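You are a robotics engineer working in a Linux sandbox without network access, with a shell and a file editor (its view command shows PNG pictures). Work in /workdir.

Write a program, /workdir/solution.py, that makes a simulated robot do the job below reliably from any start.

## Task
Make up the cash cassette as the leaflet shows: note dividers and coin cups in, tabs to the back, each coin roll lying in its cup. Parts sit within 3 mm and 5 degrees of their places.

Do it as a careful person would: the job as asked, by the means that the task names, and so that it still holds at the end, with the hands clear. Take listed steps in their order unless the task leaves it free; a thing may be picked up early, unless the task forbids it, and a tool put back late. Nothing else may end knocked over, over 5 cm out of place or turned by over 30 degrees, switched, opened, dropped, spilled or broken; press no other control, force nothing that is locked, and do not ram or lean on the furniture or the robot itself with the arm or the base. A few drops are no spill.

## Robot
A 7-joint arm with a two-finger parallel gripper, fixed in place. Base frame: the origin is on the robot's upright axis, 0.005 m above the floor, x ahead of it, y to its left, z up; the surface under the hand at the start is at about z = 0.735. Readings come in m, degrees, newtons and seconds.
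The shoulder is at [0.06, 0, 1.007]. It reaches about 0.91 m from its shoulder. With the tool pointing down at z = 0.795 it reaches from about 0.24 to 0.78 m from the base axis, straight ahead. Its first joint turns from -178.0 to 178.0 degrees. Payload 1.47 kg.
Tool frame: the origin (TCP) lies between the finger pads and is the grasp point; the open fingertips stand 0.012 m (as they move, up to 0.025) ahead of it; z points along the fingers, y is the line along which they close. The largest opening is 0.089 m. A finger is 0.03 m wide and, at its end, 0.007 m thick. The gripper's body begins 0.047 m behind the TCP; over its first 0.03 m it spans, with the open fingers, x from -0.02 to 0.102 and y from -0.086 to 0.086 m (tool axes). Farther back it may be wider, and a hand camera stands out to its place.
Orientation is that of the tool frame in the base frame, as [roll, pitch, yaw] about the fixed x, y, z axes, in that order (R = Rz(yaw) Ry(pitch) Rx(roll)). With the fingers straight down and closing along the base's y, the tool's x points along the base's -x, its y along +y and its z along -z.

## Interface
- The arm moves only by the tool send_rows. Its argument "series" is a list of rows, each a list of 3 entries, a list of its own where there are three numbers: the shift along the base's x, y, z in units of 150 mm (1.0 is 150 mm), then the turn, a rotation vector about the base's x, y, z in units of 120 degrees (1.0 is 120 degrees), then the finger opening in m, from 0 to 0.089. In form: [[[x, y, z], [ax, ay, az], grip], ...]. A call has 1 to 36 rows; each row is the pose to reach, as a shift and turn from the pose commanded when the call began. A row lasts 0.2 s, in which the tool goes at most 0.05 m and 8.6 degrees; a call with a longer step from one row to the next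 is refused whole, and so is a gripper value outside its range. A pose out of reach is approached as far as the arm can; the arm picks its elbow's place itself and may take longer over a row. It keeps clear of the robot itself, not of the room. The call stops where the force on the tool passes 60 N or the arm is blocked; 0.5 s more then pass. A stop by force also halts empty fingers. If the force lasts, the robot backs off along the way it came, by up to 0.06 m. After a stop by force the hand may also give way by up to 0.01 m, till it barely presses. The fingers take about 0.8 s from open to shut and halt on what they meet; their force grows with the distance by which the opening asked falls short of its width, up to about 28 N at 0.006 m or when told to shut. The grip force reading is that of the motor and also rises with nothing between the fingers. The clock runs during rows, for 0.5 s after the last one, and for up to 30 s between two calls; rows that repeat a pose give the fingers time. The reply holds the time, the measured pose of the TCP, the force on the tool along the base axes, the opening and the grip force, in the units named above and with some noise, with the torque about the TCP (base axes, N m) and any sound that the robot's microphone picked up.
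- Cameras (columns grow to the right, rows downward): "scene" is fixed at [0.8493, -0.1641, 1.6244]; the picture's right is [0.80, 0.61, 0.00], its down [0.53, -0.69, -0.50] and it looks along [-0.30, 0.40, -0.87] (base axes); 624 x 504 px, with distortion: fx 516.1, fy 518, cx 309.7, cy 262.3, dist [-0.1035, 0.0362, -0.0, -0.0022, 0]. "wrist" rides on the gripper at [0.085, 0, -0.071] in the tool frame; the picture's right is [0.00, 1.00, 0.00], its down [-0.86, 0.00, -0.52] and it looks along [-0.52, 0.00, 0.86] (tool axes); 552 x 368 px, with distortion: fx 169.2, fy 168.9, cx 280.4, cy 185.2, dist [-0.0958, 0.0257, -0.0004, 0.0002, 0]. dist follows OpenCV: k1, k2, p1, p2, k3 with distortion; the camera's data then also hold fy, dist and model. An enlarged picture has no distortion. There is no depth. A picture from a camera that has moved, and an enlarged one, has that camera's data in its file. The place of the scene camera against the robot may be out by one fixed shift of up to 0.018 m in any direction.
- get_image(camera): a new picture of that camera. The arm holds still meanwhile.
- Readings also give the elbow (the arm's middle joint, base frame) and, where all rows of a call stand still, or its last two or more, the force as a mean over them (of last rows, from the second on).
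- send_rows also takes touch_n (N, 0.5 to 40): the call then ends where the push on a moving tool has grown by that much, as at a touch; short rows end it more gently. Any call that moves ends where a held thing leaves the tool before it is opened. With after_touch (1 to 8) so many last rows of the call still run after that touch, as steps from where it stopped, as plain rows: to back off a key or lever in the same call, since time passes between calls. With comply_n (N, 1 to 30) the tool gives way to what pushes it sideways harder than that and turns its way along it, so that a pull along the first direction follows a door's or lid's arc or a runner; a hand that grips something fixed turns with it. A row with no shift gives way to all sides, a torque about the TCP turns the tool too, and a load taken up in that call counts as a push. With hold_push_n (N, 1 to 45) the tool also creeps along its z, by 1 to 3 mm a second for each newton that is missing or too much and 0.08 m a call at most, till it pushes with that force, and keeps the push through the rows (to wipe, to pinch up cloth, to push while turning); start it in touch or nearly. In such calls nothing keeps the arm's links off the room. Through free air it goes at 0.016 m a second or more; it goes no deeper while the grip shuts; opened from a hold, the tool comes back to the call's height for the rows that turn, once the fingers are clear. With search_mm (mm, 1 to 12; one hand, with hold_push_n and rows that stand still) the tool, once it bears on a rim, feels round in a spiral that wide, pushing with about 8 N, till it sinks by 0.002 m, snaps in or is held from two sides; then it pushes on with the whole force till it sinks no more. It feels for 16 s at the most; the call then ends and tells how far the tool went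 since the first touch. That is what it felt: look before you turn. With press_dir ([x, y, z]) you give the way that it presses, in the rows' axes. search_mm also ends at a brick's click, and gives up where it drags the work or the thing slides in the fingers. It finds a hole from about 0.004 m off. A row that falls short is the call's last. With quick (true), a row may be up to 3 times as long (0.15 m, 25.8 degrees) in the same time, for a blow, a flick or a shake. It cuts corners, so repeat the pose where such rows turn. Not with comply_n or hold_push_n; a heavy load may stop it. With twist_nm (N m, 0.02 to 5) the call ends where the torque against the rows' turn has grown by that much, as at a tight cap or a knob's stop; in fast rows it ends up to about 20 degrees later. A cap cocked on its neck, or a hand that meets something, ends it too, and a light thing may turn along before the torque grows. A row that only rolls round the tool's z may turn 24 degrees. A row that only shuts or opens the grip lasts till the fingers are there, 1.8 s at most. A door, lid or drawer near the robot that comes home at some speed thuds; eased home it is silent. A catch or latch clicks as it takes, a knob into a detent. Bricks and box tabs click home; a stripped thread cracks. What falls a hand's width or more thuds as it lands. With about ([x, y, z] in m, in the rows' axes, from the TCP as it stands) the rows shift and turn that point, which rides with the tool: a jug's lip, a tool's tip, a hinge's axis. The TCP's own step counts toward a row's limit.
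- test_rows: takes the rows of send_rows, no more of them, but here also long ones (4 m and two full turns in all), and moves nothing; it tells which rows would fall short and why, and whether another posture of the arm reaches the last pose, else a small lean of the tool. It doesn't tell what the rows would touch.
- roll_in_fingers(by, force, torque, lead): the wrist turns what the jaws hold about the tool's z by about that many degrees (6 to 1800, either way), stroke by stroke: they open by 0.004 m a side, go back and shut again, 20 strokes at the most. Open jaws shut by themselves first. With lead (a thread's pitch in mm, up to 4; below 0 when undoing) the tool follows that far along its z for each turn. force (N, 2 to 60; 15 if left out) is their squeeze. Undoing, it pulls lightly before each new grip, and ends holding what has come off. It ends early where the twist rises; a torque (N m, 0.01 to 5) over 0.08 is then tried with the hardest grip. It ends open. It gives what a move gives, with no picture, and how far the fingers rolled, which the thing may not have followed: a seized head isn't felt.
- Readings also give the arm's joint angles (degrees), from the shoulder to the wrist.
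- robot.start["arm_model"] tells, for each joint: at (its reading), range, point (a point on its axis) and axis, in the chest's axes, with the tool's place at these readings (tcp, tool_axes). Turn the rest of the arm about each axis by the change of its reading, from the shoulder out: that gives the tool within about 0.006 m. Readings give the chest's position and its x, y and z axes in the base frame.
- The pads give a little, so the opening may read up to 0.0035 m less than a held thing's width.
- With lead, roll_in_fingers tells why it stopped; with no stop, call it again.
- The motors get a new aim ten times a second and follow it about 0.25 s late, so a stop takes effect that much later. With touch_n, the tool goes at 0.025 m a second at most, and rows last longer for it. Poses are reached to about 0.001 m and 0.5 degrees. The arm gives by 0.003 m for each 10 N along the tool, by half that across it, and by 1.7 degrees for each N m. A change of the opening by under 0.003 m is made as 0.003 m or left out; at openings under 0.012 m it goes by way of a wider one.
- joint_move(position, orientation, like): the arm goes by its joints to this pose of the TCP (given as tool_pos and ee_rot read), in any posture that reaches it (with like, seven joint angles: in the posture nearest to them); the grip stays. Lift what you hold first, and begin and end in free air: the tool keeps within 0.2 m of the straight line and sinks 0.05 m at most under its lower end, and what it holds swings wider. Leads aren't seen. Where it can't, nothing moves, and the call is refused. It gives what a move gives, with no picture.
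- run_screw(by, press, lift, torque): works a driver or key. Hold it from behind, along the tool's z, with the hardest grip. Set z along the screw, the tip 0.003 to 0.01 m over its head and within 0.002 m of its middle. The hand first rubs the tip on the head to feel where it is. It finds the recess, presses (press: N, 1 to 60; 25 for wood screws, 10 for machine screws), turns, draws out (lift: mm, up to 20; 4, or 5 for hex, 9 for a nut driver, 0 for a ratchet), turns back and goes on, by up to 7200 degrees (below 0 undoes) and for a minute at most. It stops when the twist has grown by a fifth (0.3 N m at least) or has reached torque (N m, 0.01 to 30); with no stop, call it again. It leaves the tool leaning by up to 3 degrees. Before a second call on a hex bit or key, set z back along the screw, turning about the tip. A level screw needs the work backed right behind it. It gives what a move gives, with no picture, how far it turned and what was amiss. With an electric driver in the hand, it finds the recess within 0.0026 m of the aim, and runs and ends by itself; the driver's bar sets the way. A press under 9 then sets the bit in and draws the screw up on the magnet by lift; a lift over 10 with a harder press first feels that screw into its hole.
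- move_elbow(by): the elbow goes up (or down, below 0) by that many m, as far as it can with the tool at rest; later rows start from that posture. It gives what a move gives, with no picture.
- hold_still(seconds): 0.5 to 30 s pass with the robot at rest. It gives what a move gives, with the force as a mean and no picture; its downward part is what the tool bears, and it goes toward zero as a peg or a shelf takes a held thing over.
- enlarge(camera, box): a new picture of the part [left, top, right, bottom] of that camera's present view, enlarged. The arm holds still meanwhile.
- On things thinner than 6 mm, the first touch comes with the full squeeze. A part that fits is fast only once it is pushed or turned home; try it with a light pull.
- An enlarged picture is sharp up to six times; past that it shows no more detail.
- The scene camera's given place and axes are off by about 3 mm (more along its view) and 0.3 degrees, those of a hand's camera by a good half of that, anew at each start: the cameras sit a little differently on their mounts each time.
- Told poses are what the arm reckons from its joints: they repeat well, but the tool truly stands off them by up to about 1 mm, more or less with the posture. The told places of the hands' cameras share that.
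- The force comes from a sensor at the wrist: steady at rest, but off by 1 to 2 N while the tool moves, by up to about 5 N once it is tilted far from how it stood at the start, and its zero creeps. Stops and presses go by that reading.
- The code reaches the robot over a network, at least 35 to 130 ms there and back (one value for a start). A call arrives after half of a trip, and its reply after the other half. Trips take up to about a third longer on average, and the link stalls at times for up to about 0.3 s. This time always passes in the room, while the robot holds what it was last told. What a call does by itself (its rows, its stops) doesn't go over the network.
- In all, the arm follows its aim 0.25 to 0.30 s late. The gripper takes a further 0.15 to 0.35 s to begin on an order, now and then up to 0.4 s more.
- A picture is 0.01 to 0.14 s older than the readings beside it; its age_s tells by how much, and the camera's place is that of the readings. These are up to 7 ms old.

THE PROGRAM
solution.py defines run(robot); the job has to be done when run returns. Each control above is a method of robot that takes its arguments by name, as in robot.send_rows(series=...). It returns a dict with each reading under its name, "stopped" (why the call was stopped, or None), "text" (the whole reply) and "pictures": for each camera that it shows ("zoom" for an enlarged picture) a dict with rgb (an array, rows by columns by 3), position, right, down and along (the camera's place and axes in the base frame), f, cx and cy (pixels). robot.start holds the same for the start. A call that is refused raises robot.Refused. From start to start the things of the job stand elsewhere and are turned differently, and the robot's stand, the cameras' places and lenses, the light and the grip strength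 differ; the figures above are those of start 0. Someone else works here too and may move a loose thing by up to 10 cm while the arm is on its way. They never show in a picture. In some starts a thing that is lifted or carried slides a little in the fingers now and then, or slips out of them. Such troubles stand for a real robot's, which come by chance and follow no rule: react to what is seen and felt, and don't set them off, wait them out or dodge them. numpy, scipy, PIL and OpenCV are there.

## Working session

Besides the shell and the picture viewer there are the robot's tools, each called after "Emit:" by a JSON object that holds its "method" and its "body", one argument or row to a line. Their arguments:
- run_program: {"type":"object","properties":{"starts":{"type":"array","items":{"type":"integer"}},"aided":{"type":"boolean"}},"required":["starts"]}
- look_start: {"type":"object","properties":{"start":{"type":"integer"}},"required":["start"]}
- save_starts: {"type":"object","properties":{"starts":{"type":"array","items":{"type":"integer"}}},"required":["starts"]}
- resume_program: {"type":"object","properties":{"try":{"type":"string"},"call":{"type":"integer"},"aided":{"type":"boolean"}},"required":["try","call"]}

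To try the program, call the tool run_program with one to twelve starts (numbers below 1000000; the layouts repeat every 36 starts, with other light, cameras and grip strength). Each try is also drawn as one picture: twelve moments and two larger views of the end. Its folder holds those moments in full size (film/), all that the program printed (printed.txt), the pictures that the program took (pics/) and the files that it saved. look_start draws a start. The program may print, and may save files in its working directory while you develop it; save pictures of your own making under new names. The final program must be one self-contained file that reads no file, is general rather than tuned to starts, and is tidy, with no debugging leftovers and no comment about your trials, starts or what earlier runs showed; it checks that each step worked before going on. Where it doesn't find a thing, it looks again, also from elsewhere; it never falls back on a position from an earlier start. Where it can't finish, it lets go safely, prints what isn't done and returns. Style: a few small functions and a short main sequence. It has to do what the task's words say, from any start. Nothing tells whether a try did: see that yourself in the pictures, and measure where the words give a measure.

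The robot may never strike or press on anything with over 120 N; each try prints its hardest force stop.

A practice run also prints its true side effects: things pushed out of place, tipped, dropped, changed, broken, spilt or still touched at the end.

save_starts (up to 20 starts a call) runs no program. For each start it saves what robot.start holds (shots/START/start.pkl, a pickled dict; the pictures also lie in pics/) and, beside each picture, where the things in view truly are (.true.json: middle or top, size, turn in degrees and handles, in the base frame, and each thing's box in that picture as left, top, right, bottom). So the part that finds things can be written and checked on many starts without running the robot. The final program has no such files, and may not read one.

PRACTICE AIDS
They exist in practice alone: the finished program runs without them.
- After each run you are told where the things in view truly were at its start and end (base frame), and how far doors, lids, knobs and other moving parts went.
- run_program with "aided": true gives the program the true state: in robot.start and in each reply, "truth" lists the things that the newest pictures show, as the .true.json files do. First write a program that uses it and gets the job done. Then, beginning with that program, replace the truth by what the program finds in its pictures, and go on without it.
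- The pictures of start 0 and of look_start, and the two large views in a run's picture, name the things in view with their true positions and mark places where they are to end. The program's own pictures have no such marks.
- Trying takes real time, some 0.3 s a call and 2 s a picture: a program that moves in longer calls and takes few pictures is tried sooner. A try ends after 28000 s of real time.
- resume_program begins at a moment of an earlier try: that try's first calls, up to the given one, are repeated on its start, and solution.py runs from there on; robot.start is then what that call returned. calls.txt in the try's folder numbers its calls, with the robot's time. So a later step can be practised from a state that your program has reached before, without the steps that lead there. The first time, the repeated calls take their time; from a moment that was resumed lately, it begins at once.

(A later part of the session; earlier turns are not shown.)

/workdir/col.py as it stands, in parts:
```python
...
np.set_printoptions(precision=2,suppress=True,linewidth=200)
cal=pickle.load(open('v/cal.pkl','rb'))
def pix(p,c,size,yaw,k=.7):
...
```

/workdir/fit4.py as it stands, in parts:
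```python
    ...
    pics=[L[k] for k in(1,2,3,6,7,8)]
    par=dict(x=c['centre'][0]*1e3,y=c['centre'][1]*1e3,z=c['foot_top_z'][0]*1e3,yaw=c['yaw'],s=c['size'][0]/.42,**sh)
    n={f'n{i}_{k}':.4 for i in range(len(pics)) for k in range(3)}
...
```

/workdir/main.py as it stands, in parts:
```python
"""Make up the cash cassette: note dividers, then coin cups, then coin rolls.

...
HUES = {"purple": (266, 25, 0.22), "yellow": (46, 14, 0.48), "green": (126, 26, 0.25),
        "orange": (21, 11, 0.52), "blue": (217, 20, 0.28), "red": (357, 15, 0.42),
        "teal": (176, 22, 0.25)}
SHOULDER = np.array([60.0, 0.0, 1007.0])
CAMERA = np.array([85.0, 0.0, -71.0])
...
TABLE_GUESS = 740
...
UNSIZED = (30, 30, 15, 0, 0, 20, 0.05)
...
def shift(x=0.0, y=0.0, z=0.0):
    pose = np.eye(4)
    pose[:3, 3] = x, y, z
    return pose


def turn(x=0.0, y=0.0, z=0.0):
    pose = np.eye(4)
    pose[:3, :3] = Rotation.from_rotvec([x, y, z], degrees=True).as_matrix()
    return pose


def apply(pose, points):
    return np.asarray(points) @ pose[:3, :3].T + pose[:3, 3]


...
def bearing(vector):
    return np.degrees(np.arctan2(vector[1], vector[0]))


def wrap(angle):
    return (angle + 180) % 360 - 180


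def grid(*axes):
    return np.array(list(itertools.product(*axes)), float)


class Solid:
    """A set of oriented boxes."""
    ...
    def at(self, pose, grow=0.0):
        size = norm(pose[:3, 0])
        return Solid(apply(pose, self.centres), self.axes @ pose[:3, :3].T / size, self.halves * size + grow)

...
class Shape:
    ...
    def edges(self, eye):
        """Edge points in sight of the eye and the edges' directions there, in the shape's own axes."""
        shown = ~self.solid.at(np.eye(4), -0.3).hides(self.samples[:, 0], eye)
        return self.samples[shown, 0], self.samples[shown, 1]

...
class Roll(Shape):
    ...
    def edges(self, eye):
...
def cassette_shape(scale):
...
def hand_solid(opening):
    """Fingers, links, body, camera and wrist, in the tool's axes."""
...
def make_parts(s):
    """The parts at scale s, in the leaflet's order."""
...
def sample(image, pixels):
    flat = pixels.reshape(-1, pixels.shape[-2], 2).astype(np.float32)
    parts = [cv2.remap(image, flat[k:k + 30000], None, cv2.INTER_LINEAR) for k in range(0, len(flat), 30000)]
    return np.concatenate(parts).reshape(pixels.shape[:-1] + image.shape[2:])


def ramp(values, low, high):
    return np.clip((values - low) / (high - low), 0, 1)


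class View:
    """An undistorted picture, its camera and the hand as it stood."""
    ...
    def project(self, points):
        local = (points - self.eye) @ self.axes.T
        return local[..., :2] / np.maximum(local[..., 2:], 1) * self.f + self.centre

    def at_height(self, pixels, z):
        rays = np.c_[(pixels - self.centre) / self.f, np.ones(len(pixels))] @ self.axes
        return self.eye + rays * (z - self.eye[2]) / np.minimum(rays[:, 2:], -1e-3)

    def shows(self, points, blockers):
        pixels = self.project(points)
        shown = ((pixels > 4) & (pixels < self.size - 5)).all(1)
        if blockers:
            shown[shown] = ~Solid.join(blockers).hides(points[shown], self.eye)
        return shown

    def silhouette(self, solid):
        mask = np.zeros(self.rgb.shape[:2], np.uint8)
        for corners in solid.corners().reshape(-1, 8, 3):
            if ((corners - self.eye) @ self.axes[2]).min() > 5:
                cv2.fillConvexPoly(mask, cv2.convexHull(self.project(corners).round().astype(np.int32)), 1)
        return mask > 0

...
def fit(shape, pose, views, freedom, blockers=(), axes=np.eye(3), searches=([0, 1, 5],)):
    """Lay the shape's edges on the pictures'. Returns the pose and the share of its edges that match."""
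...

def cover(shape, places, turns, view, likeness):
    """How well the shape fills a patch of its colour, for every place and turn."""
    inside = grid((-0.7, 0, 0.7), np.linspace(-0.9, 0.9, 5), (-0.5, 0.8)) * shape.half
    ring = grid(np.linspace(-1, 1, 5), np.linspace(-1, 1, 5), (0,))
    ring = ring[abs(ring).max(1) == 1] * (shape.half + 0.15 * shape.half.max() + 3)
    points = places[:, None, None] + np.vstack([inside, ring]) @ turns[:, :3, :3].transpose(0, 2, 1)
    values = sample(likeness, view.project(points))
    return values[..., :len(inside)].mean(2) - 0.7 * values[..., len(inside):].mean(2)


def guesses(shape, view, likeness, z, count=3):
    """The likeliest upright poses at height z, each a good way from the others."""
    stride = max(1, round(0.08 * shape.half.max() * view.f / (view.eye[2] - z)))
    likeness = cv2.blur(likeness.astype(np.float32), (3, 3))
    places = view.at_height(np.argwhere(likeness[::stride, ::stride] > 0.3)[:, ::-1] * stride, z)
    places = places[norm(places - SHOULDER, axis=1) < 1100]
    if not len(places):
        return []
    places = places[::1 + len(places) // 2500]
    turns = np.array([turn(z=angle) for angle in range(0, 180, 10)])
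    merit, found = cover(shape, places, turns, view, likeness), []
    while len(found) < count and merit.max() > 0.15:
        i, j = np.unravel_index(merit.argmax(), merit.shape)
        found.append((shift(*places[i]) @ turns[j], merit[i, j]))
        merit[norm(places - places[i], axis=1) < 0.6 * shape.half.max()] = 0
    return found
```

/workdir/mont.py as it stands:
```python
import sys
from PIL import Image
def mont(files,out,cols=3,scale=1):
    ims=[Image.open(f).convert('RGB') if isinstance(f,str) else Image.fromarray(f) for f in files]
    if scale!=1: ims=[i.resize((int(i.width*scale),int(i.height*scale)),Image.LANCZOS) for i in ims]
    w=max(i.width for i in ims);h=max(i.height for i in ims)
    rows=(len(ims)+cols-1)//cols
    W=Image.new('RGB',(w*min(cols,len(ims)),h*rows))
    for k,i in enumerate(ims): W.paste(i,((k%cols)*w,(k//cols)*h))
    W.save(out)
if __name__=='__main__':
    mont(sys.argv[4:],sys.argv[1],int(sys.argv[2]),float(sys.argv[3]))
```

View /workdir/v/a.png

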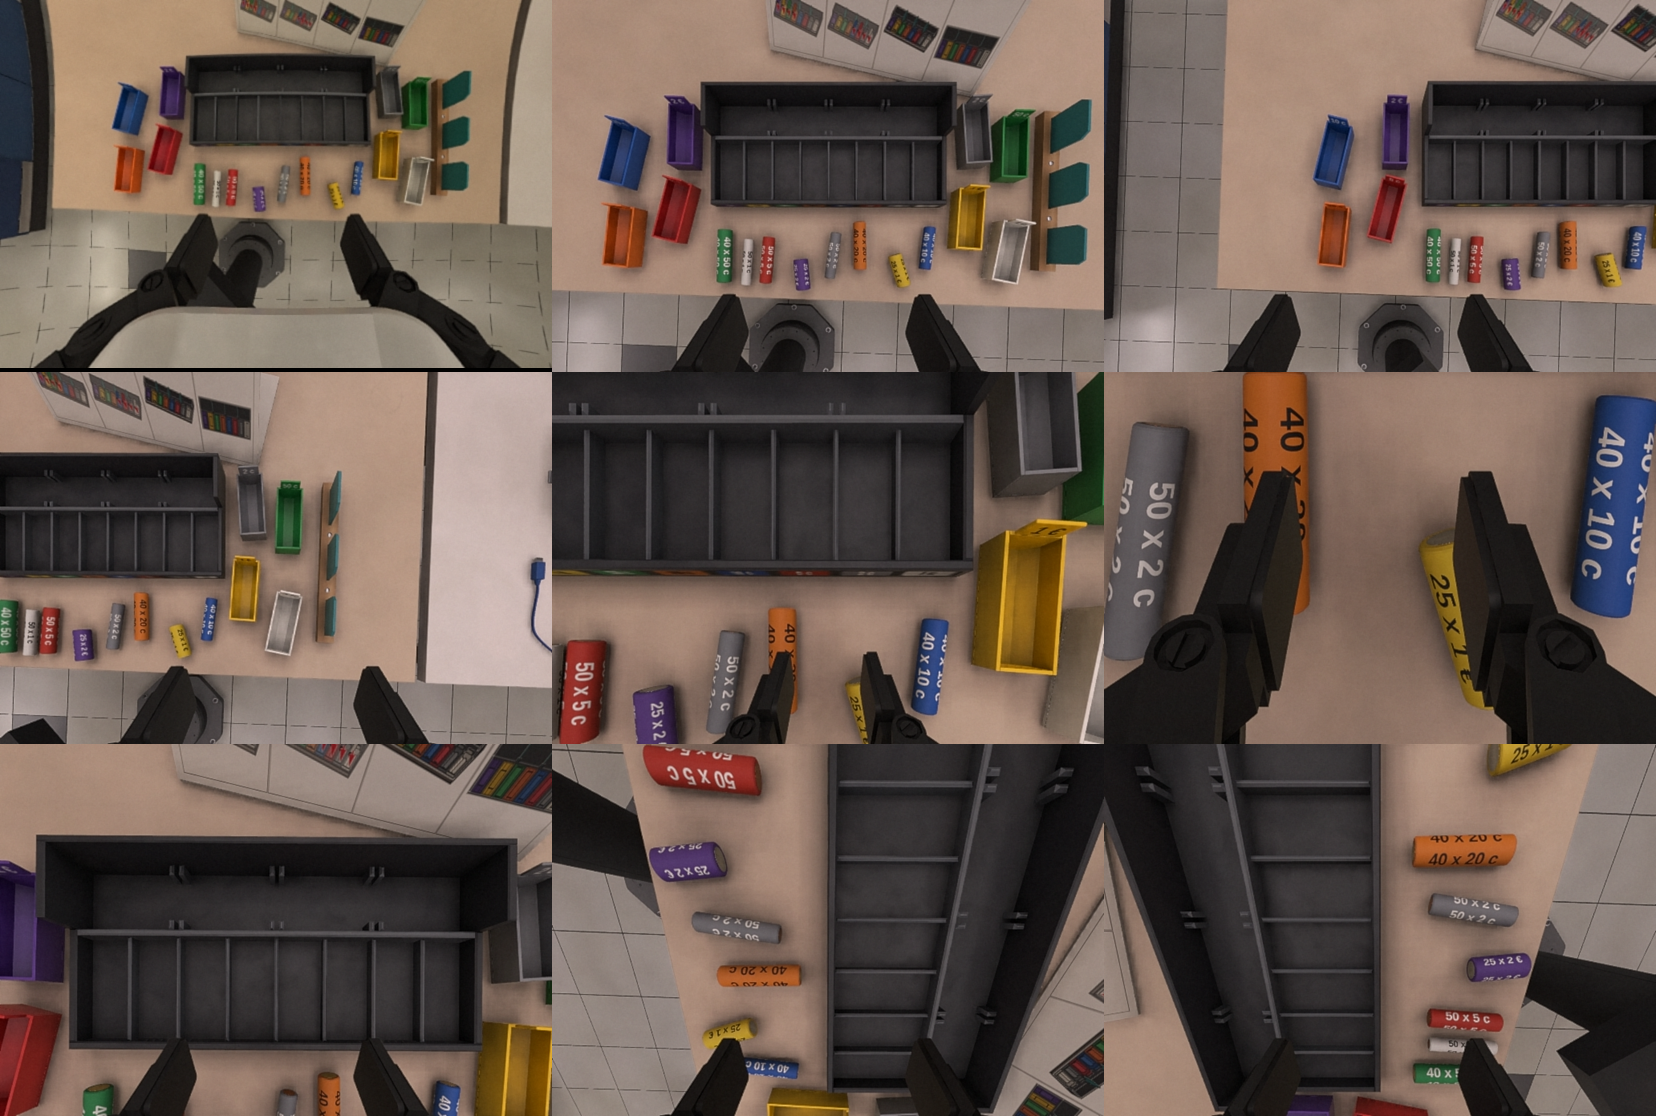

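```bash
cd /workdir && python3 - <<'EOF'
import re
s=open('main.py').read()
i=s.index('def cover(')
s=s[:i]+'''def cover(shape, places, turns, view, likeness):
    """How well the shape fills a patch of its colour, for every place and turn."""
    inside = grid(np.linspace(-0.8, 0.8, 4), np.linspace(-0.9, 0.9, 5), (-0.5, 0.8)) * shape.half
    ring = grid(np.linspace(-1, 1, 7), np.linspace(-1, 1, 7), (0,))
    ring = ring[abs(ring).max(1) == 1] * (shape.half + 0.05 * shape.half.max() + 7)
    points = places[:, None, None] + np.vstack([inside, ring]) @ turns[:, :3, :3].transpose(0, 2, 1)
    values = sample(likeness, view.project(points))
    return values[..., :len(inside)].mean(2) - 0.8 * values[..., len(inside):].mean(2)


def guesses(shape, view, likeness, z, count=3):
    """The likeliest upright poses at height z, each a good way from the others."""
    stride = max(1, round(0.08 * shape.half.max() * view.f / (view.eye[2] - z)))
    places = view.at_height(np.argwhere(cv2.blur(likeness, (5, 5))[::stride, ::stride] > 0.3)[:, ::-1] * stride, z)
    places = places[(norm(places[:, :2], axis=1) > 300) & (norm(places[:, :2], axis=1) < 1100)]
    if not len(places):
        return []
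    turns = np.array([turn(z=angle) for angle in range(0, 180, 10)])
    merit, found = np.vstack([cover(shape, p, turns, view, likeness) for p in np.array_split(places, 1 + len(places) // 500)]), []
    while len(found) < count and merit.max() > 0.15:
        i, j = np.unravel_index(merit.argmax(), merit.shape)
        found.append((shift(*places[i]) @ turns[j], merit[i, j]))
        merit[norm(places - places[i], axis=1) < 0.6 * shape.half.max()] = 0
    return found
'''
s=s.replace('''    def silhouette(self, solid):''','''    def likeness(self, colour, neutral):
        """For each pixel, from 0 to 1, how much it has this colour; neutral is what grey looks like."""
        hue, saturation, value = cv2.split(cv2.cvtColor(self.rgb / np.float32(neutral), cv2.COLOR_RGB2HSV))
        value /= np.percentile(value, 70)
        if colour in HUES:
            middle, spread, least = HUES[colour]
            return (ramp(abs(wrap(hue - middle)), spread, 0.7 * spread) * ramp(saturation, 0.8 * least, 1.1 * least)
                    * ramp(value, 0.06, 0.12))
        plain, low, high = SHADES[colour]
        return ramp(saturation, plain, 0.7 * plain) * ramp(value, low, high)

    def silhouette(self, solid):''')
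s=s.replace('''SHOULDER =''','''# The most saturation, and the brightness against the table from no match to a full one.
SHADES = {"black": (1.0, 0.68, 0.52), "grey": (0.12, 0.15, 0.25), "white": (0.17, 0.45, 1.0)}
SHOULDER =''',1)
open('main.py','w').write(s)
EOF
cat > t2.py <<'EOF'
from main import *
import dev,pickle,time,sys
from mont import mont
np.set_printoptions(precision=1,suppress=True,linewidth=220)
cal=pickle.load(open('v/cal.pkl','rb'))
def mk(p):
    T=np.eye(4);T[:3,:3]=p['tool_R'];T[:3,3]=p['tool_p']*1000
    return View(p,[fingers(p['grip']*1000).at(T,1)])
def fingers(g):
    h=hand_solid(g);return Solid(h.centres[4:],h.axes[4:],h.halves[4:])
def draw(v,items,k=2):
    im=cv2.resize(np.clip(v.rgb*1.3,0,255).astype(np.uint8),None,fx=k,fy=k,interpolation=cv2.INTER_CUBIC)
    for sh,pose in items:
        P,_=sh.edges(apply(inv(pose),v.eye));P=apply(pose,P);P=P[v.shows(P,v.hand)]
        for x,y in (v.project(P)+.5)*k-.5: im[int(round(y)),int(round(x))]=(0,255,0)
    return im
if __name__=='__main__':
  sh=cassette_shape(1)
  for f in cal:
    L=pickle.load(open(f,'rb'));T={t['name']:t for t in L[0]['truth']};c=T['cash cassette'];V=[mk(p) for p in L[1:4]]
    t=time.time()
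    G=guesses(sh,V[0],V[0].likeness('black',(1,1,1)),TABLE_GUESS+30,2)
    print(f[5:16],'s',round(c['size'][0]/.42,3),round(time.time()-t,2))
    for g,m in G:
      for a in (0,180):
        for s0 in (0.95,1.05):
          p=shift(z=-30)@g@turn(z=a)@np.diag([s0]*3+[1])
          p,sup=fit(sh,p,V[:1],(30,30,0,0,0,20,.05),searches=([0,1,5],[0,1,6],[0,1,5]))
          p,sup=fit(sh,p,V,UNSIZED,searches=([1,2,6],[0,1,5]),axes=turn(z=bearing(p[:3,0]))[:3,:3])
          print('   ',round(float(m),2),g[:2,3]-np.array(c['centre'][:2])*1000,round(sup,2),p[:3,3]-np.array([*c['centre'][:2],c['foot_top_z'][0]])*1000,round(wrap(bearing(p[:3,0])-c['yaw']),1),round(norm(p[:3,0]),3),end=';')
      print(round(time.time()-t,2))
EOF
python3 t2.py
```

```text
007_start37 s 1.043 0.07
    0.65 [92.8  0.3] 0.32 [112.4  22.5  -5.4] 90.5 0.924;    0.65 [92.8  0.3] 0.33 [110.5  13.7  -2.1] 88.9 0.923;    0.65 [92.8  0.3] 0.41 [120.9  14.   -3.1] -90.7 0.891;    0.65 [92.8  0.3] 0.37 [114.2   7.3  -6.2] -89.9 0.906;1.16
    0.6 [-54.4  84.3] 0.4 [-44.8 111.8 -14.9] 180.0 0.918;    0.6 [-54.4  84.3] 0.27 [-73.8  89.7   1.4] -173.3 1.115;    0.6 [-54.4  84.3] 0.46 [-82.   72.4  -3.7] 2.4 1.028;    0.6 [-54.4  84.3] 0.52 [-82.6  72.2  -1.7] 1.1 1.041;2.22
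007_start39 s 1.06 0.04
    0.68 [128.6 -23.3] 0.36 [159.2 -24.9  -4.6] 89.8 0.935;    0.68 [128.6 -23.3] 0.34 [112.7  11.8  -4.7] 91.0 0.959;    0.68 [128.6 -23.3] 0.35 [128.5   4.2  -2.4] -90.2 0.924;    0.68 [128.6 -23.3] 0.3 [142.9 -25.5  -5.9] -89.5 1.129;1.07
    0.64 [-19.4 135.9] 0.32 [-26.4 170.6  -2.7] 89.5 0.925;    0.64 [-19.4 135.9] 0.4 [  9.4 128.3   1.7] 89.9 0.92;    0.64 [-19.4 135.9] 0.34 [-20.2 151.6  -0.9] -94.4 0.916;    0.64 [-19.4 135.9] 0.33 [-15.9 160.5  -6.9] -91.3 0.959;2.1
007_start40 s 0.948 0.03
    0.9 [-5.4 11.2] 0.32 [5.4 3.5 8.7] -179.8 1.029;    0.9 [-5.4 11.2] 0.38 [-29.   25.8   9.9] -179.7 1.074;    0.9 [-5.4 11.2] 0.81 [ 1.1 -0.5  0.1] 0.2 0.944;    0.9 [-5.4 11.2] 0.58 [-36.7  34.1  -2.9] 0.2 0.954;1.11
    0.78 [ 92.2 -74.2] 0.33 [ 84.7 -49.1  -0.4] -179.8 0.985;    0.78 [ 92.2 -74.2] 0.29 [ 57.6 -44.8   4.7] -178.6 1.107;    0.78 [ 92.2 -74.2] 0.61 [ 74.3 -63.5   0.2] 0.3 0.944;    0.78 [ 92.2 -74.2] 0.52 [110.5 -92.   -4.4] 0.3 0.955;2.17
007_start41 s 0.929 0.03
    0.85 [6.8 1.2] 0.48 [16.6 10.7 -1.4] -179.5 0.979;    0.85 [6.8 1.2] 0.42 [ 23.4 -18.6   2.7] -179.4 1.077;    0.85 [6.8 1.2] 0.85 [ 1.3  1.7 -0.6] 0.4 0.927;    0.85 [6.8 1.2] 0.67 [-6.6  3.7  8.7] 0.4 0.908;1.1
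    0.55 [-80.9  98.6] 0.41 [-86.4 123.   -1.3] -179.3 0.972;    0.55 [-80.9  98.6] 0.38 [-91.3 102.8   6.6] -179.9 1.081;    0.55 [-80.9  98.6] 0.58 [-94.3 106.5  -0.8] 0.5 0.925;    0.55 [-80.9  98.6] 0.56 [-93.8 107.8  -3.8] 0.5 0.934;2.11
007_start42 s 0.924 0.04
    0.91 [9.9 5.5] 0.46 [12.4 20.1 -5.9] 179.4 0.973;    0.91 [9.9 5.5] 0.41 [-8.2 16.3 -1.2] 179.4 1.089;    0.91 [9.9 5.5] 0.82 [ 1.6  2.7 -1. ] -0.4 0.922;    0.91 [9.9 5.5] 0.74 [ 1.   4.9 -3.3] -0.3 0.934;1.09
    0.58 [141.3 -22.8] 0.4 [155.5  -5.9   6.9] 81.8 0.935;    0.58 [141.3 -22.8] 0.36 [134.6 -14.4   5.7] 79.3 0.944;    0.58 [141.3 -22.8] 0.38 [150.8  20.3  -6.2] -102.0 1.034;    0.58 [141.3 -22.8] 0.38 [147.2  11.   -3.5] -102.7 0.975;2.13
007_start45 s 1.067 0.04
    0.66 [156.6 -59.1] 0.31 [161.1 -35.  -10. ] 83.1 0.882;    0.66 [156.6 -59.1] 0.29 [136.6 -63.1  -8.7] 82.8 1.025;    0.66 [156.6 -59.1] 0.28 [130.1 -73.8  -1.2] -97.2 0.948;    0.66 [156.6 -59.1] 0.29 [141.9 -74.9  -8.4] -100.1 1.004;1.07
    0.57 [-121.6   61.1] 0.33 [-148.4   46.2   -6. ] 89.4 0.997;    0.57 [-121.6   61.1] 0.33 [-148.4   46.    -6. ] 89.5 0.997;    0.57 [-121.6   61.1] 0.35 [-141.8   41.7  -13.9] -90.2 1.015;    0.57 [-121.6   61.1] 0.33 [-102.3   82.     1.6] -88.1 0.952;2.09
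007_start49 s 0.936 0.03
    0.88 [8.2 0.5] 0.49 [13.5 16.2  3.8] 179.7 0.972;    0.88 [8.2 0.5] 0.41 [ 16.2 -17.   -2.2] 179.7 1.127;    0.88 [8.2 0.5] 0.94 [ 2.2  6.4 -2. ] -0.2 0.936;    0.88 [8.2 0.5] 0.77 [ 6.8  4.3 -8.4] -0.2 0.948;1.06
    0.61 [-51.7 116.9] 0.38 [-25.  101.   -1.8] -171.0 1.019;    0.61 [-51.7 116.9] 0.36 [-60.  141.9  -8.5] -170.9 1.092;    0.61 [-51.7 116.9] 0.69 [-39.8  91.8  -3.9] -0.2 0.938;    0.61 [-51.7 116.9] 0.36 [-77.2 130.    6. ] 5.8 1.016;2.07
007_start54 s 0.924 0.04
    0.83 [6.6 2.8] 0.4 [10.7 19.4 -2.6] -179.6 0.982;    0.83 [6.6 2.8] 0.37 [ 24.6 -12.2  14. ] -179.5 1.054;    0.83 [6.6 2.8] 0.91 [-1.5  3.6  1.8] 0.4 0.924;    0.83 [6.6 2.8] 0.67 [ 42.3 -18.2  -2.1] 0.4 0.933;1.08
    0.59 [-155.4  110.8] 0.28 [-147.6  130.1    2.1] 170.4 0.917;    0.59 [-155.4  110.8] 0.28 [-129.7   94.5    8. ] 173.8 1.036;    0.59 [-155.4  110.8] 0.47 [-164.    97.5    0.5] -0.0 0.901;    0.59 [-155.4  110.8] 0.54 [-167.9   94.2    2. ] 0.3 0.929;2.09
007_start62 s 1.019 0.04
    0.68 [13.4  4. ] 0.45 [-3.3 -1.6 -6.2] 179.8 1.009;    0.68 [13.4  4. ] 0.39 [22.3 14.5 -8.4] -180.0 1.079;    0.68 [13.4  4. ] 0.79 [ 3.6  2.2 -3.4] -0.1 1.019;    0.68 [13.4  4. ] 0.85 [ 3.2  1.4 -1.7] -0.2 1.017;1.08
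    0.59 [ 138.  -114.6] 0.29 [140.9 -92.8 -19.8] 72.3 0.895;    0.59 [ 138.  -114.6] 0.28 [110.9 -99.8 -12. ] 75.2 1.059;    0.59 [ 138.  -114.6] 0.3 [ 115.6 -106.3  -10.6] -108.1 0.97;    0.59 [ 138.  -114.6] 0.3 [ 113.4 -113.9   -5.2] -106.3 0.966;2.12
007_start65 s 1.048 0.04
    0.63 [27.3 65.5] 0.38 [ 17.3 102.4   6.1] 90.2 0.916;    0.63 [27.3 65.5] 0.29 [28.2 88.4  1.9] 88.2 1.145;    0.63 [27.3 65.5] 0.36 [ 1.5 46.6  1.8] -90.0 0.931;    0.63 [27.3 65.5] 0.37 [39.8 95.2  9.5] -89.8 0.987;1.09
    0.61 [151.5 -12.1] 0.39 [158.5  15.2   0.9] 89.5 0.917;    0.61 [151.5 -12.1] 0.39 [160.1  21.7   1.3] 89.7 0.948;    0.61 [151.5 -12.1] 0.31 [144.9 -24.4  -2.8] -89.3 1.004;    0.61 [151.5 -12.1] 0.37 [172.8  13.6   0.1] -91.1 0.944;2.11
```

```bash
cd /workdir && sed -i 's/0.05 \* shape.half.max() + 7)/0.12 * shape.half.max() + 4)/' main.py && python3 -c "
import pickle,numpy as np
c=pickle.load(open('v/cal.pkl','rb'))
for f,v in c.items(): print(f[5:16],{k:round(float(x),2) for k,x in v.items() if k[:5]=='wrist'})
" && cat shapefit.py | head -60 && cat > t3.py <<'EOF'
from t2 import *
def find_cassette(V):
    best=[]
    for s in (0.93,1,1.07):
        sh=cassette_shape(s)
        for (g,m),a in itertools.product(guesses(sh,V[0],V[0].likeness('black',(1,1,1)),TABLE_GUESS+35,1),(0,180)):
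            p,sup=fit(sh,shift(z=-35)@g@turn(z=a),V[:1],(30,30,0,0,0,20,.05),searches=([0,1,5],[0,1,6]))
            best.append((sup,s,p))
    sup,s,p=max(best,key=lambda b:b[0])
    p,sup2=fit(cassette_shape(s),p,V,UNSIZED,searches=([1,2,6],[0,1,5]),axes=turn(z=bearing(p[:3,0]))[:3,:3])
    k=norm(p[:3,0])
    return p@np.diag([1/k]*3+[1]),s*k,sup,sup2
if __name__=='__main__':
  for f in cal:
    L=pickle.load(open(f,'rb'));T={t['name']:t for t in L[0]['truth']};c=T['cash cassette'];V=[mk(p) for p in L[1:4]]
    p,s,a,b=find_cassette(V)
    print(f[5:16],round(a,2),round(b,2),p[:3,3]-np.array([*c['centre'][:2],c['foot_top_z'][0]])*1000,round(wrap(bearing(p[:3,0])-c['yaw']),1),round(s,3),round(c['size'][0]/.42,3))
EOF
python3 t3.py
```

```text
007_start37 {'wrist0': 1.56, 'wrist1': 1.09, 'wrist2': -0.1, 'wrist3': 0.02, 'wrist4': 0.04, 'wrist5': -0.05}
007_start39 {'wrist0': 0.01, 'wrist1': -1.08, 'wrist2': 0.19, 'wrist3': 0.12, 'wrist4': 0.05, 'wrist5': 0.01}
007_start40 {'wrist0': -2.18, 'wrist1': 0.51, 'wrist2': 0.19, 'wrist3': 0.01, 'wrist4': -0.15, 'wrist5': 0.2}
007_start41 {'wrist0': -1.07, 'wrist1': 1.39, 'wrist2': -0.44, 'wrist3': 0.03, 'wrist4': -0.0, 'wrist5': -0.25}
007_start42 {'wrist0': -1.76, 'wrist1': -0.26, 'wrist2': -0.98, 'wrist3': 0.17, 'wrist4': -0.22, 'wrist5': -0.16}
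007_start45 {'wrist0': 0.03, 'wrist1': 0.04, 'wrist2': -0.62, 'wrist3': 0.03, 'wrist4': 0.05, 'wrist5': 0.31}
007_start49 {'wrist0': 1.31, 'wrist1': 0.41, 'wrist2': 0.54, 'wrist3': -0.13, 'wrist4': 0.08, 'wrist5': -0.17}
007_start54 {'wrist0': 0.57, 'wrist1': 1.77, 'wrist2': 0.89, 'wrist3': -0.08, 'wrist4': -0.04, 'wrist5': -0.1}
007_start62 {'wrist0': 0.55, 'wrist1': 0.64, 'wrist2': -1.96, 'wrist3': 0.13, 'wrist4': 0.09, 'wrist5': 0.25}
007_start65 {'wrist0': 1.87, 'wrist1': 0.21, 'wrist2': 0.39, 'wrist3': 0.06, 'wrist4': 0.16, 'wrist5': 0.02}
"""offline: fit shape parameters over many views"""
import numpy as np,cv2,pickle
from scipy.spatial.transform import Rotation as Rot
from mont import mont
def poly(pts,closed=False):
    pts=list(pts);return [(a,b) for a,b in zip(pts,pts[1:]+(pts[:1] if closed else []))]
def rect(u0,u1,v0,v1,h): return poly([(u0,v0,h),(u1,v0,h),(u1,v1,h),(u0,v1,h)],True)
def hidden(P,C,boxes,eps=0.3):
    if not len(boxes): return np.zeros(len(P),bool)
    B=np.array(boxes,float).reshape(-1,3,2);B=np.sort(B,2);lo=B[:,:,0]+eps;hi=B[:,:,1]-eps
    d=(C-P)[:,None,:];d=np.where(abs(d)<1e-9,1e-9,d)
    a=(lo-P[:,None])/d;b=(hi-P[:,None])/d
    t0=np.minimum(a,b).max(2);t1=np.maximum(a,b).min(2)
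    return ((t0<t1)&(t1>0)&(t0<1)).any(1)
def hand_boxes(g):
    g=g*500;out=[(-25,25,-60,60,-200,-45)]
    for s in(-1,1): out+=[(-18,18,s*(g-3),s*(g+16),-35,28),(-15,15,s*(g-3),s*(g+45),-70,-15)]
    return out
class Fit:
    def __init__(s,pics,shape,par,sig,step=3.0,hand=True):
        s.pics=pics;s.shape=shape;s.par=dict(par);s.sig=dict(sig);s.hand=hand
        for c,t,r in(('wrist',1.5,.15),('scene',10,.3)):
            for k in range(6):
                s.par.setdefault(f'{c}{k}',0);s.sig.setdefault(f'{c}{k}',t if k<3 else r)
        for k in s.sig: s.par.setdefault(k,0)
        E=np.array(shape(s.par)[0],float);n=np.maximum(1,(np.linalg.norm(E[:,1]-E[:,0],axis=1)/step).astype(int))
        s.idx=np.repeat(np.arange(len(E)),n);s.t=np.concatenate([(np.arange(k)+.5)/k for k in n])[:,None]
        s.img=[cv2.GaussianBlur(p['rgb'].astype(np.float32),(0,0),0.7) for p in pics]
    def cam(s,p,q):
        c=p['cam'];R=np.array([p['right'],p['down'],p['along']]);e=np.array([q[f'{c}{k}'] for k in range(6)])
        i=[k for k,x in enumerate(s.pics) if x is p][0];n=np.array([q.get(f'n{i}_{k}',0) for k in range(3)])
        return p['position']*1000+n+R.T@e[:3],Rot.from_rotvec(e[3:],degrees=True).as_matrix()@R
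    def pose(s,p,q):
        R=Rot.from_euler('xyz',[q.get('rx',0),q.get('ry',0),q['yaw']],degrees=True).as_matrix()*q['s'];t=np.array([q['x'],q['y'],q['z']])
        if p.get('held'): return p['tool_R']@R,p['tool_R']@t+p['tool_p']*1000
        return R,t
    def px(s,p,q,E=None):
        if E is None: E=np.array(s.shape(q)[0],float)
        E=E[s.idx];P=E[:,0]+(E[:,1]-E[:,0])*s.t;D=E[:,1]-E[:,0];D/=np.linalg.norm(D,axis=1,keepdims=True)+1e-9
        R,t=s.pose(p,q);C,Rc=s.cam(p,q)
        f=lambda P:(lambda c:c[:,:2]/c[:,2:]*p['f']+[p['cx'],p['cy']])((P@R.T+t-C)@Rc.T)
        a=f(P);d=f(P+D*.1)-a;L=np.linalg.norm(d,axis=1,keepdims=True);d/=L+1e-12
        return a,np.c_[-d[:,1],d[:,0]],P
    def vis(s,p):
        a,n,P=s.px(p,s.par);R,t=s.pose(p,s.par);C,Rc=s.cam(p,s.par);H,W=p['rgb'].shape[:2]
        ok=~hidden(P,np.linalg.solve(R,C-t),s.shape(s.par)[1])&(a[:,0]>4)&(a[:,1]>4)&(a[:,0]<W-5)&(a[:,1]<H-5)&((P@R.T+t-C)@Rc[2]>10)
        if s.hand and 'tool_R' in p: ok&=~hidden((P@R.T+t-p['tool_p']*1000)@p['tool_R'],(C-p['tool_p']*1000)@p['tool_R'],hand_boxes(p['grip']))
        return a,n,ok
    def step(s,rng,thr=1.2):
        keys=[k for k in s.sig if s.sig[k]>0];A=[];b=[];s.res=[]
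        if not hasattr(s,'p0'): s.p0=dict(s.par)
        Es={k:np.array(s.shape({**s.par,k:s.par[k]+s.sig[k]*.01})[0],float) for k in keys}
        for p,img in zip(s.pics,s.img):
            a,n,ok=s.vis(p);o=np.arange(-rng-1,rng+1.01,.5)
            if not ok.any(): s.res.append((a,n,ok,ok,0*a[:,0]));continue
            m=(a[:,None]+n[:,None]*o[:,None]).astype(np.float32)
            pr=cv2.remap(img,m[...,0],m[...,1],cv2.INTER_CUBIC,borderMode=cv2.BORDER_REPLICATE)
            g=np.linalg.norm(pr[:,2:]-pr[:,:-2],axis=2)/1.73;o=o[1:-1]
            pk=(g[:,1:-1]>=g[:,2:])&(g[:,1:-1]>g[:,:-2])&(g[:,1:-1]>thr)
            sc=pk*np.sqrt(g[:,1:-1])*np.exp(-(o[1:-1]/rng*1.5)**2);j=sc.argmax(1)+1;i=np.arange(len(j))
007_start37 0.96 0.95 [-0.   2.9 -0.3] -0.1 1.042 1.043
007_start39 0.78 0.95 [1.6 2.6 4.3] 0.1 1.058 1.06
007_start40 0.92 0.81 [ 1.1 -0.5  0.1] 0.2 0.944 0.948
007_start41 0.94 0.85 [ 1.3  1.7 -0.6] 0.4 0.927 0.929
007_start42 0.94 0.82 [ 1.6  2.7 -1. ] -0.4 0.922 0.924
007_start45 0.98 0.92 [ 4.1  2.6 -0.7] 0.1 1.064 1.067
007_start49 0.93 0.94 [ 2.2  6.4 -2. ] -0.2 0.936 0.936
007_start54 0.93 0.91 [-1.6  3.6  1.8] 0.4 0.924 0.924
007_start62 0.93 0.83 [ 3.3  1.7 -2.1] -0.2 1.017 1.019
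007_start65 0.95 0.92 [-0.   5.3  4.9] -0.2 1.046 1.048
```

```bash
cd /workdir && python3 -c "
import pickle,numpy as np
c=pickle.load(open('v/cal.pkl','rb'))
for f,v in c.items():
    L=pickle.load(open(f,'rb'));T={t['name']:t for t in L[0]['truth']};t=T['cash cassette']
    print(f[5:16],np.round([v['x']-t['centre'][0]*1e3,v['y']-t['centre'][1]*1e3,v['z']-t['foot_top_z'][0]*1e3,v['s']],3),t['size'],t['foot_top_z'],L[0]['f'],L[0]['fy'],L[1]['f'],L[1]['cx'],L[1]['cy'])
print(v.keys())
"; cat fit4.py
```

```text
007_start37 [-0.061  0.509  0.158  1.042] [0.438, 0.202, 0.058] [0.742, 0.801] 169.2 168.9 212.6 276.6 257.2
007_start39 [-0.377  0.108 -0.131  1.064] [0.445, 0.205, 0.059] [0.745, 0.804] 169.2 168.9 212.6 276.6 257.2
007_start40 [-0.251 -0.056  0.034  0.945] [0.398, 0.184, 0.053] [0.733, 0.786] 169.2 168.9 212.6 276.6 257.2
007_start41 [-0.171  0.222  0.073  0.927] [0.39, 0.18, 0.052] [0.738, 0.79] 169.2 168.9 212.6 276.6 257.2
007_start42 [-0.14  -0.128  0.12   0.922] [0.388, 0.179, 0.052] [0.745, 0.797] 169.2 168.9 212.6 276.6 257.2
007_start45 [-0.048 -0.303 -0.093  1.065] [0.448, 0.207, 0.06] [0.747, 0.807] 169.2 168.9 212.6 276.6 257.2
007_start49 [ 0.436 -0.082 -0.297  0.941] [0.393, 0.182, 0.052] [0.736, 0.788] 169.2 168.9 212.6 276.6 257.2
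007_start54 [-0.156  0.326  0.004  0.922] [0.388, 0.179, 0.052] [0.732, 0.784] 169.2 168.9 212.6 276.6 257.2
007_start62 [ 0.041 -0.159  0.05   1.018] [0.428, 0.198, 0.057] [0.748, 0.805] 169.2 168.9 212.6 276.6 257.2
007_start65 [ 0.263  0.067 -0.302  1.049] [0.44, 0.203, 0.059] [0.735, 0.794] 169.2 168.9 212.6 276.6 257.2
dict_keys(['x', 'y', 'z', 'yaw', 's', 'V', 'w', 'wb', 'wf', 'H', 'h', 'hf', 'fl', 'vs', 'm0', 'm1', 'hm', 'hr', 'P', 'r', 'G', 'g0', 'g1', 'gl', 'gh', 'wrist0', 'wrist1', 'wrist2', 'wrist3', 'wrist4', 'wrist5', 'scene0', 'scene1', 'scene2', 'scene3', 'scene4', 'scene5', 'n0_0', 'n0_1', 'n0_2', 'n1_0', 'n1_1', 'n1_2', 'n2_0', 'n2_1', 'n2_2', 'n3_0', 'n3_1', 'n3_2', 'n4_0', 'n4_1', 'n4_2', 'n5_0', 'n5_1', 'n5_2'])
from fitcas import *
from fit3 import cup,sh as cupsh
def cas2(q):
    E,B=cassette(q);fl=q['fl']
    E+=rect(-202,202,25,91,fl)
    for k in range(8): E+=rect(-202+51*k,-155+51*k,-89,19,fl)
    return E,B
sh=dict(V=97,w=8,wb=6,wf=8,H=54.6,h=24.5,hf=24,fl=6,vs=25,m0=19,m1=25,hm=24.5,hr=18.5,P=51,r=2,G=102,g0=2.35,g1=7.4,gl=10,gh=24)
out={}
for f in sorted(glob.glob('runs/007*/log.pkl')):
    L=pickle.load(open(f,'rb'));T={t['name']:t for t in L[0]['truth']};c=T['cash cassette']
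    if abs(L[0]['along'][2])<.99: continue
    pics=[L[k] for k in(1,2,3,6,7,8)]
    par=dict(x=c['centre'][0]*1e3,y=c['centre'][1]*1e3,z=c['foot_top_z'][0]*1e3,yaw=c['yaw'],s=c['size'][0]/.42,**sh)
    n={f'n{i}_{k}':.4 for i in range(len(pics)) for k in range(3)}
    F=Fit(pics,cas2,par,dict(x=.4,y=.4,z=.3,yaw=.5,s=.002,**n),step=7)
    for r in(3,2.5,2):F.step(r)
    F.sig.update({k:1 for k in('V','H','h','hf','hm','hr','gh','m0','m1','wf','P')})
    for r in(2,2,1.5):F.step(r)
    print(f[5:16],round(par['s'],4),' '.join(f'{k}={F.par[k]:.2f}' for k in('V','H','h','hf','hm','hr','gh','m0','m1','wf','P')),round(F.par['s'],4),np.round([F.par[f'wrist{k}'] for k in range(6)],2),flush=True)
    out[f]=F.par
pickle.dump(out,open('v/cal.pkl','wb'))
```

```bash
cd /workdir && cat > t4.py <<'EOF'
from t3 import *
ims=[]
for f in cal:
    L=pickle.load(open(f,'rb'));T={t['name']:t for t in L[0]['truth']};c=T['cash cassette'];V=[mk(p) for p in L[1:4]]
    s=c['size'][0]/.42;tp=shift(*np.array([*c['centre'][:2],c['foot_top_z'][0]])*1000)@turn(z=c['yaw'])
    sh=cassette_shape(s);out=[]
    for vv in ([V[0]],[V[1]],[V[2]],[mk(L[6])]):
        p,sup=fit(sh,tp,vv,(20,20,0,0,0,10,0));out.append((inv(tp)@p)[:2,3])
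    p,sup=fit(sh,tp,V,UNSIZED,searches=());a=(inv(tp)@p)[:3,3]
    p,sup=fit(sh,p,V,UNSIZED,searches=());b=(inv(tp)@p)[:3,3]
    w=cal[f];print(f[5:16],*out,a,b,'exp',np.array([-w['wrist0']+np.radians(w['wrist4'])*400,w['wrist1']+np.radians(w['wrist3'])*480,w['wrist2']]))
    if '39' in f or '65' in f: ims+=[draw(v,[(sh,p)],4)[250:950,k:k+1200] for v,k in zip(V[:2],(500,1000))]
mont(ims,'v/a.png',2,0.8)
EOF
python3 t4.py
```

```text
007_start37 [-2.  2.] [-1.8  2.4] [-1.5  1.4] [-1.8  1.4] [-1.9  2.2 -0.3] [-1.9  2.2 -0.4] exp [-1.3  1.3 -0.1]
007_start39 [-2.6  5.5] [0.9 5.4] [-3.5  5.6] [1.4 6. ] [ 0.1 -2.2  1.5] [-0.2 -2.6  2.3] exp [ 0.4 -0.1  0.2]
007_start40 [1.5 0.3] [ 1.2 -1.3] [0.6 2.1] [1.9 0.1] [ 1.1  0.4 -0.1] [1.2 0.4 0.1] exp [1.2 0.6 0.2]
007_start41 [-0.3  1.6] [-1.  3.] [0. 0.] [0.7 1. ] [-0.4  1.8 -0.6] [-0.4  2.  -0.6] exp [ 1.   1.7 -0.4]
007_start42 [-0.2  2.4] [-1.5  1.2] [-0.2  4.5] [-0.8  3.1] [-0.6  2.5 -0.9] [-0.6  3.  -1. ] exp [ 0.2  1.1 -1. ]
007_start45 [1.2 4.1] [1.2 5.3] [1.7 2.9] [1.5 3.1] [ 1.2 -1.6 -0.8] [ 1.2 -1.8 -0.8] exp [ 0.3  0.3 -0.6]
007_start49 [-4.   3.8] [-6.6  3.3] [-3.8  4. ] [-3.9  3.2] [-0.5 -1.  -1.8] [-1.4 -0.6 -3.1] exp [-0.8 -0.7  0.5]
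007_start54 [-2.4  4. ] [-2.2  3.2] [-4.  3.] [-1.1  2.5] [-1.6  1.3 -0.6] [-2.4  1.8  0.3] exp [-0.8  1.1  0.9]
007_start62 [0.5 2.4] [-5.4  3.6] [1.9 1.2] [0.3 1.7] [ 0.7  3.1 -1.5] [ 0.7  3.4 -1.7] exp [ 0.1  1.7 -2. ]
007_start65 [-5.   7.5] [-0.1  7.3] [-4.9  7. ] [-5.1  7.4] [-1.4 -0.7  1.8] [-2.7 -1.9  4.2] exp [-0.8  0.7  0.4]
```

View /workdir/v/a.png

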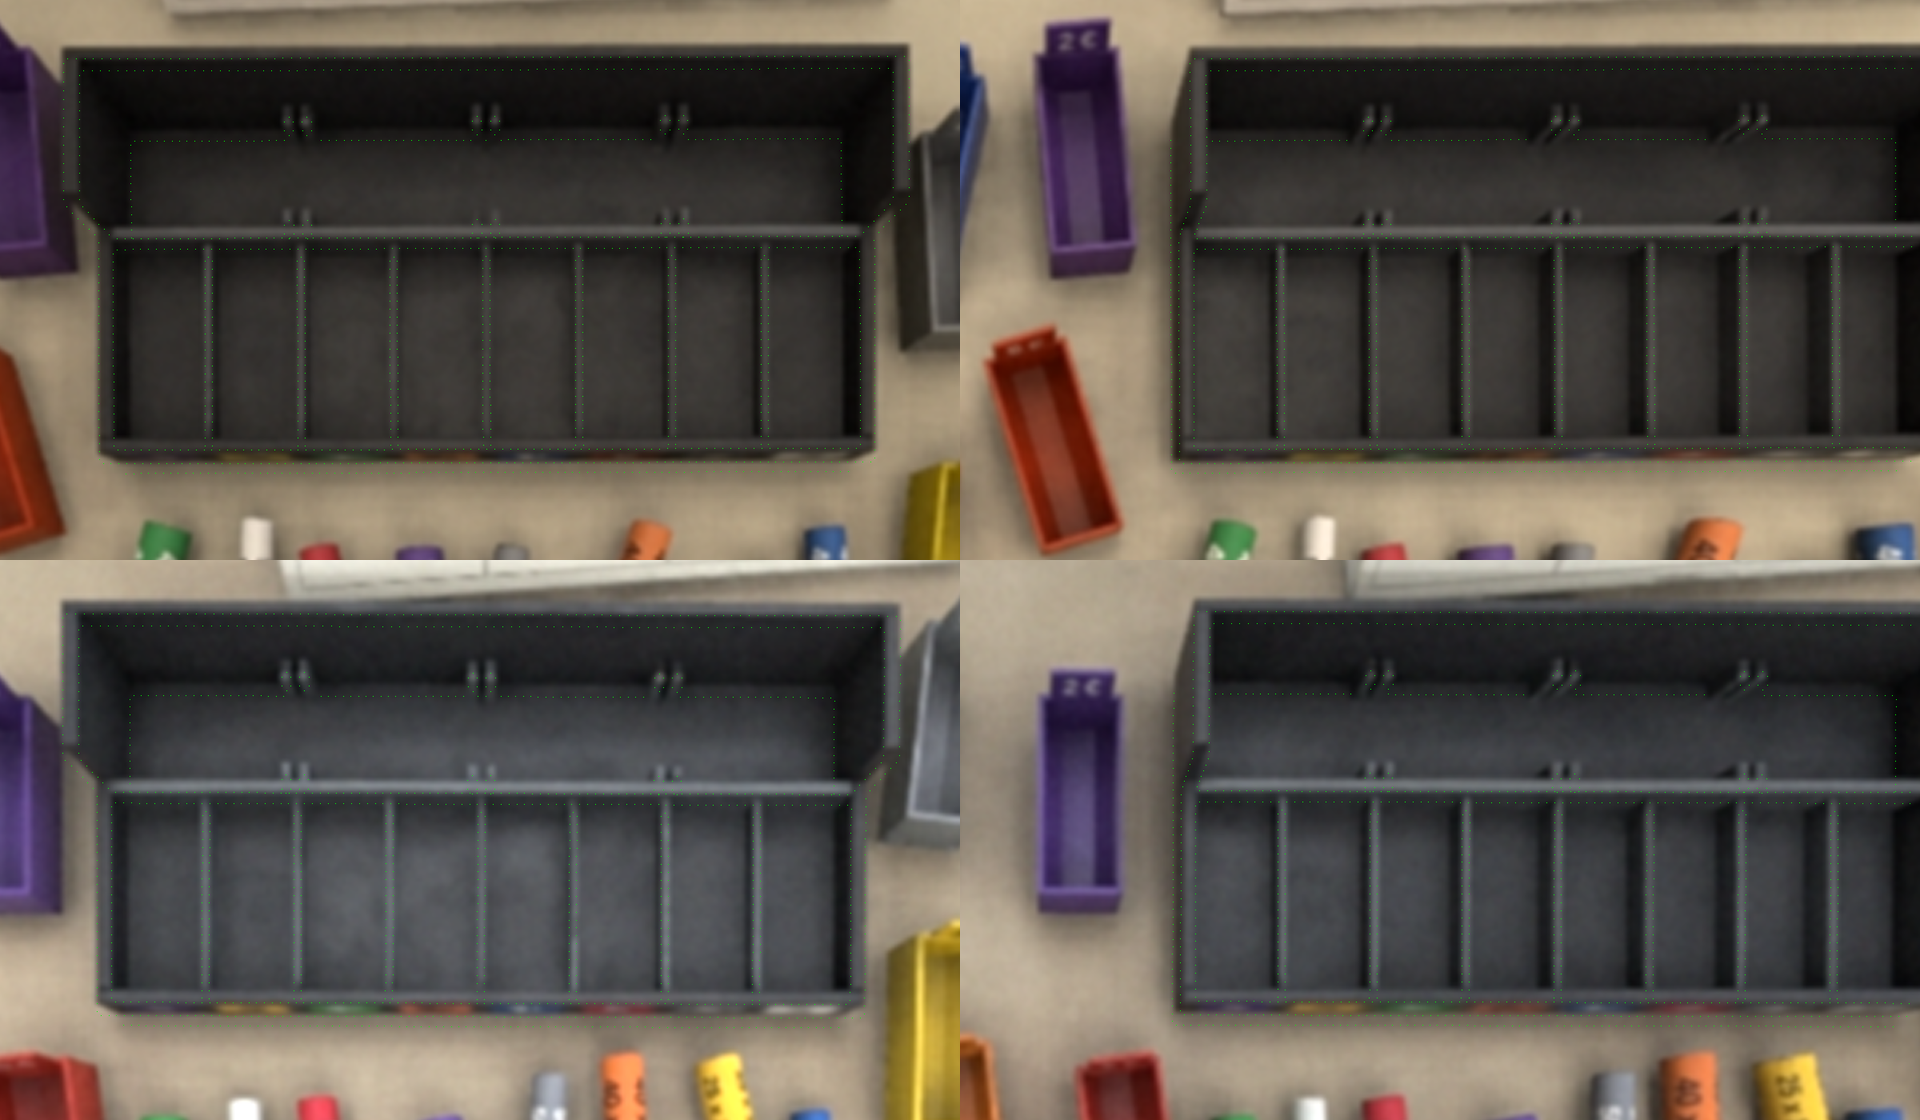

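```bash
cd /workdir && cat > t4.py <<'EOF'
from t3 import *
NAMES=dict(zip(['two euro','one euro','fifty cent','twenty cent','ten cent','five cent','two cent','one cent'],range(8)))
def tpose(t): return shift(*np.array(t['centre'])*1000)@turn(z=t['yaw'])
if __name__=='__main__':
  for f in cal:
    L=pickle.load(open(f,'rb'));T={t['name']:t for t in L[0]['truth']};c=T['cash cassette'];V=[mk(p) for p in L[1:4]]
    s=c['size'][0]/.42;tp=shift(*np.array([*c['centre'][:2],c['foot_top_z'][0]])*1000)@turn(z=c['yaw'])
    p,s2,a,b=find_cassette(V)
    D,C,R=make_parts(s);E={'cup':[],'roll':[]}
    for n,t in T.items():
        if 'coin' not in n: continue
        k=NAMES[n.split(' coin')[0]];kind=n.split()[-1];th=(C if kind=='cup' else R)[k]
        g=tpose(t);g[2,3]=tp[2,3]+th.rest
        if t['size'][0]>t['size'][1]: g=g@turn(z=90)
        if g[:3,1]@tp[:3,1]<0: g=g@turn(z=180)
        q,sup=fit(th.shape,g,V,(20,20,10,.1,.1,20,0))
        E[kind].append([*((q[:3,3]-g[:3,3])@tp[:3,:3]),sup*10])
    print(f[5:16],(inv(tp)@p)[:3,3],*[(np.mean(E[k],0),np.std(E[k],0)) for k in E],L[1]['age_s'])
  print(c,T['two euro coin cup'],T['two euro coin roll'])
EOF
python3 t4.py | sed 's/array//g'
```

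```text
007_start37 [-1.9  2.2 -0.3] (([-2.1,  2.4, -1. ,  7.3]), ([1.2, 0.3, 0.3, 0.4])) (([-2. ,  2.1, -0.4,  8.6]), ([1.1, 0.2, 0.8, 0.7])) 0.045
007_start39 [-0.9  2.9  4.3] (([-0.8,  3.6,  2.3,  7. ]), ([1. , 0.7, 0.9, 0.7])) (([-0.6,  2.8,  1.3,  8.1]), ([1.8, 0.5, 1.8, 0.7])) 0.113
007_start40 [1.2 0.4 0.1] (([ 0.5,  1.5, -0.4,  6.6]), ([0.7, 0.9, 0.5, 0.3])) (([-0.4,  1. , -1.1,  8.3]), ([0.6, 0.6, 1.1, 0.5])) 0.05
007_start41 [-0.4  2.1 -0.6] (([-0.5,  2.6, -0.8,  7. ]), ([0.6, 0.9, 0.4, 0.6])) (([ 0.2,  5. , -0.9,  8.5]), ([0.7, 6.6, 0.8, 0.8])) 0.025
007_start42 [-0.6  3.  -1. ] (([-0.1,  3.7, -0.9,  7.2]), ([0.3, 0.3, 1.4, 0.6])) (([-1.1,  3.5, -0.7,  8.8]), ([0.3, 0.3, 0.8, 0.7])) 0.123
007_start45 [ 1.2  4.8 -0.7] (([ 0.8,  4.3, -0.7,  7.1]), ([0.4, 0.7, 0.6, 0.7])) (([ 1.6,  4.1, -0.5,  8.7]), ([0.3, 0.6, 0.8, 0.8])) 0.11
007_start49 [-4.7  4.8 -2. ] (([-4.6,  5.1, -2.5,  7.3]), ([0.7, 0.8, 0.4, 0.5])) (([-3.6,  5. , -1.8,  8.8]), ([0.9, 0.4, 1.5, 0.9])) 0.045
007_start54 [-3.1  2.4  1.8] (([-2.4,  2.6,  1. ,  7.6]), ([1.1, 0.7, 1.5, 0.5])) (([-2.8,  2.3,  0.3,  8.6]), ([1.1, 0.5, 0.9, 0.8])) 0.034
007_start62 [ 0.5  3.7 -2.1] (([-0.2,  3.6, -2.5,  6.5]), ([0.8, 1.3, 0.9, 0.3])) (([ 0.6,  3.4, -1.6,  8.1]), ([1.6, 0.7, 1.5, 0.9])) 0.057
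007_start65 [-2.9  4.5  4.9] (([-3.9,  5.4,  1.8,  6.7]), ([2.5, 1.1, 1.6, 0.7])) (([-1.7,  4.6,  0.9,  8.2]), ([1.2, 0.4, 2.2, 0.8])) 0.031
{'name': 'cash cassette', 'centre': [0.483, 0.488, 0.765], 'size': [0.44, 0.203, 0.059], 'yaw': -32.0, 'tilt': 0, 'foot_top_z': [0.735, 0.794]} {'name': 'two euro coin cup', 'centre': [0.256, 0.648, 0.76], 'size': [0.048, 0.112, 0.05], 'yaw': -32.0, 'tilt': 0, 'foot_top_z': [0.735, 0.786]} {'name': 'two euro coin roll', 'centre': [0.363, 0.333, 0.749], 'size': [0.027, 0.059, 0.027], 'yaw': -20.0, 'tilt': 0, 'foot_top_z': [0.735, 0.763]}
```

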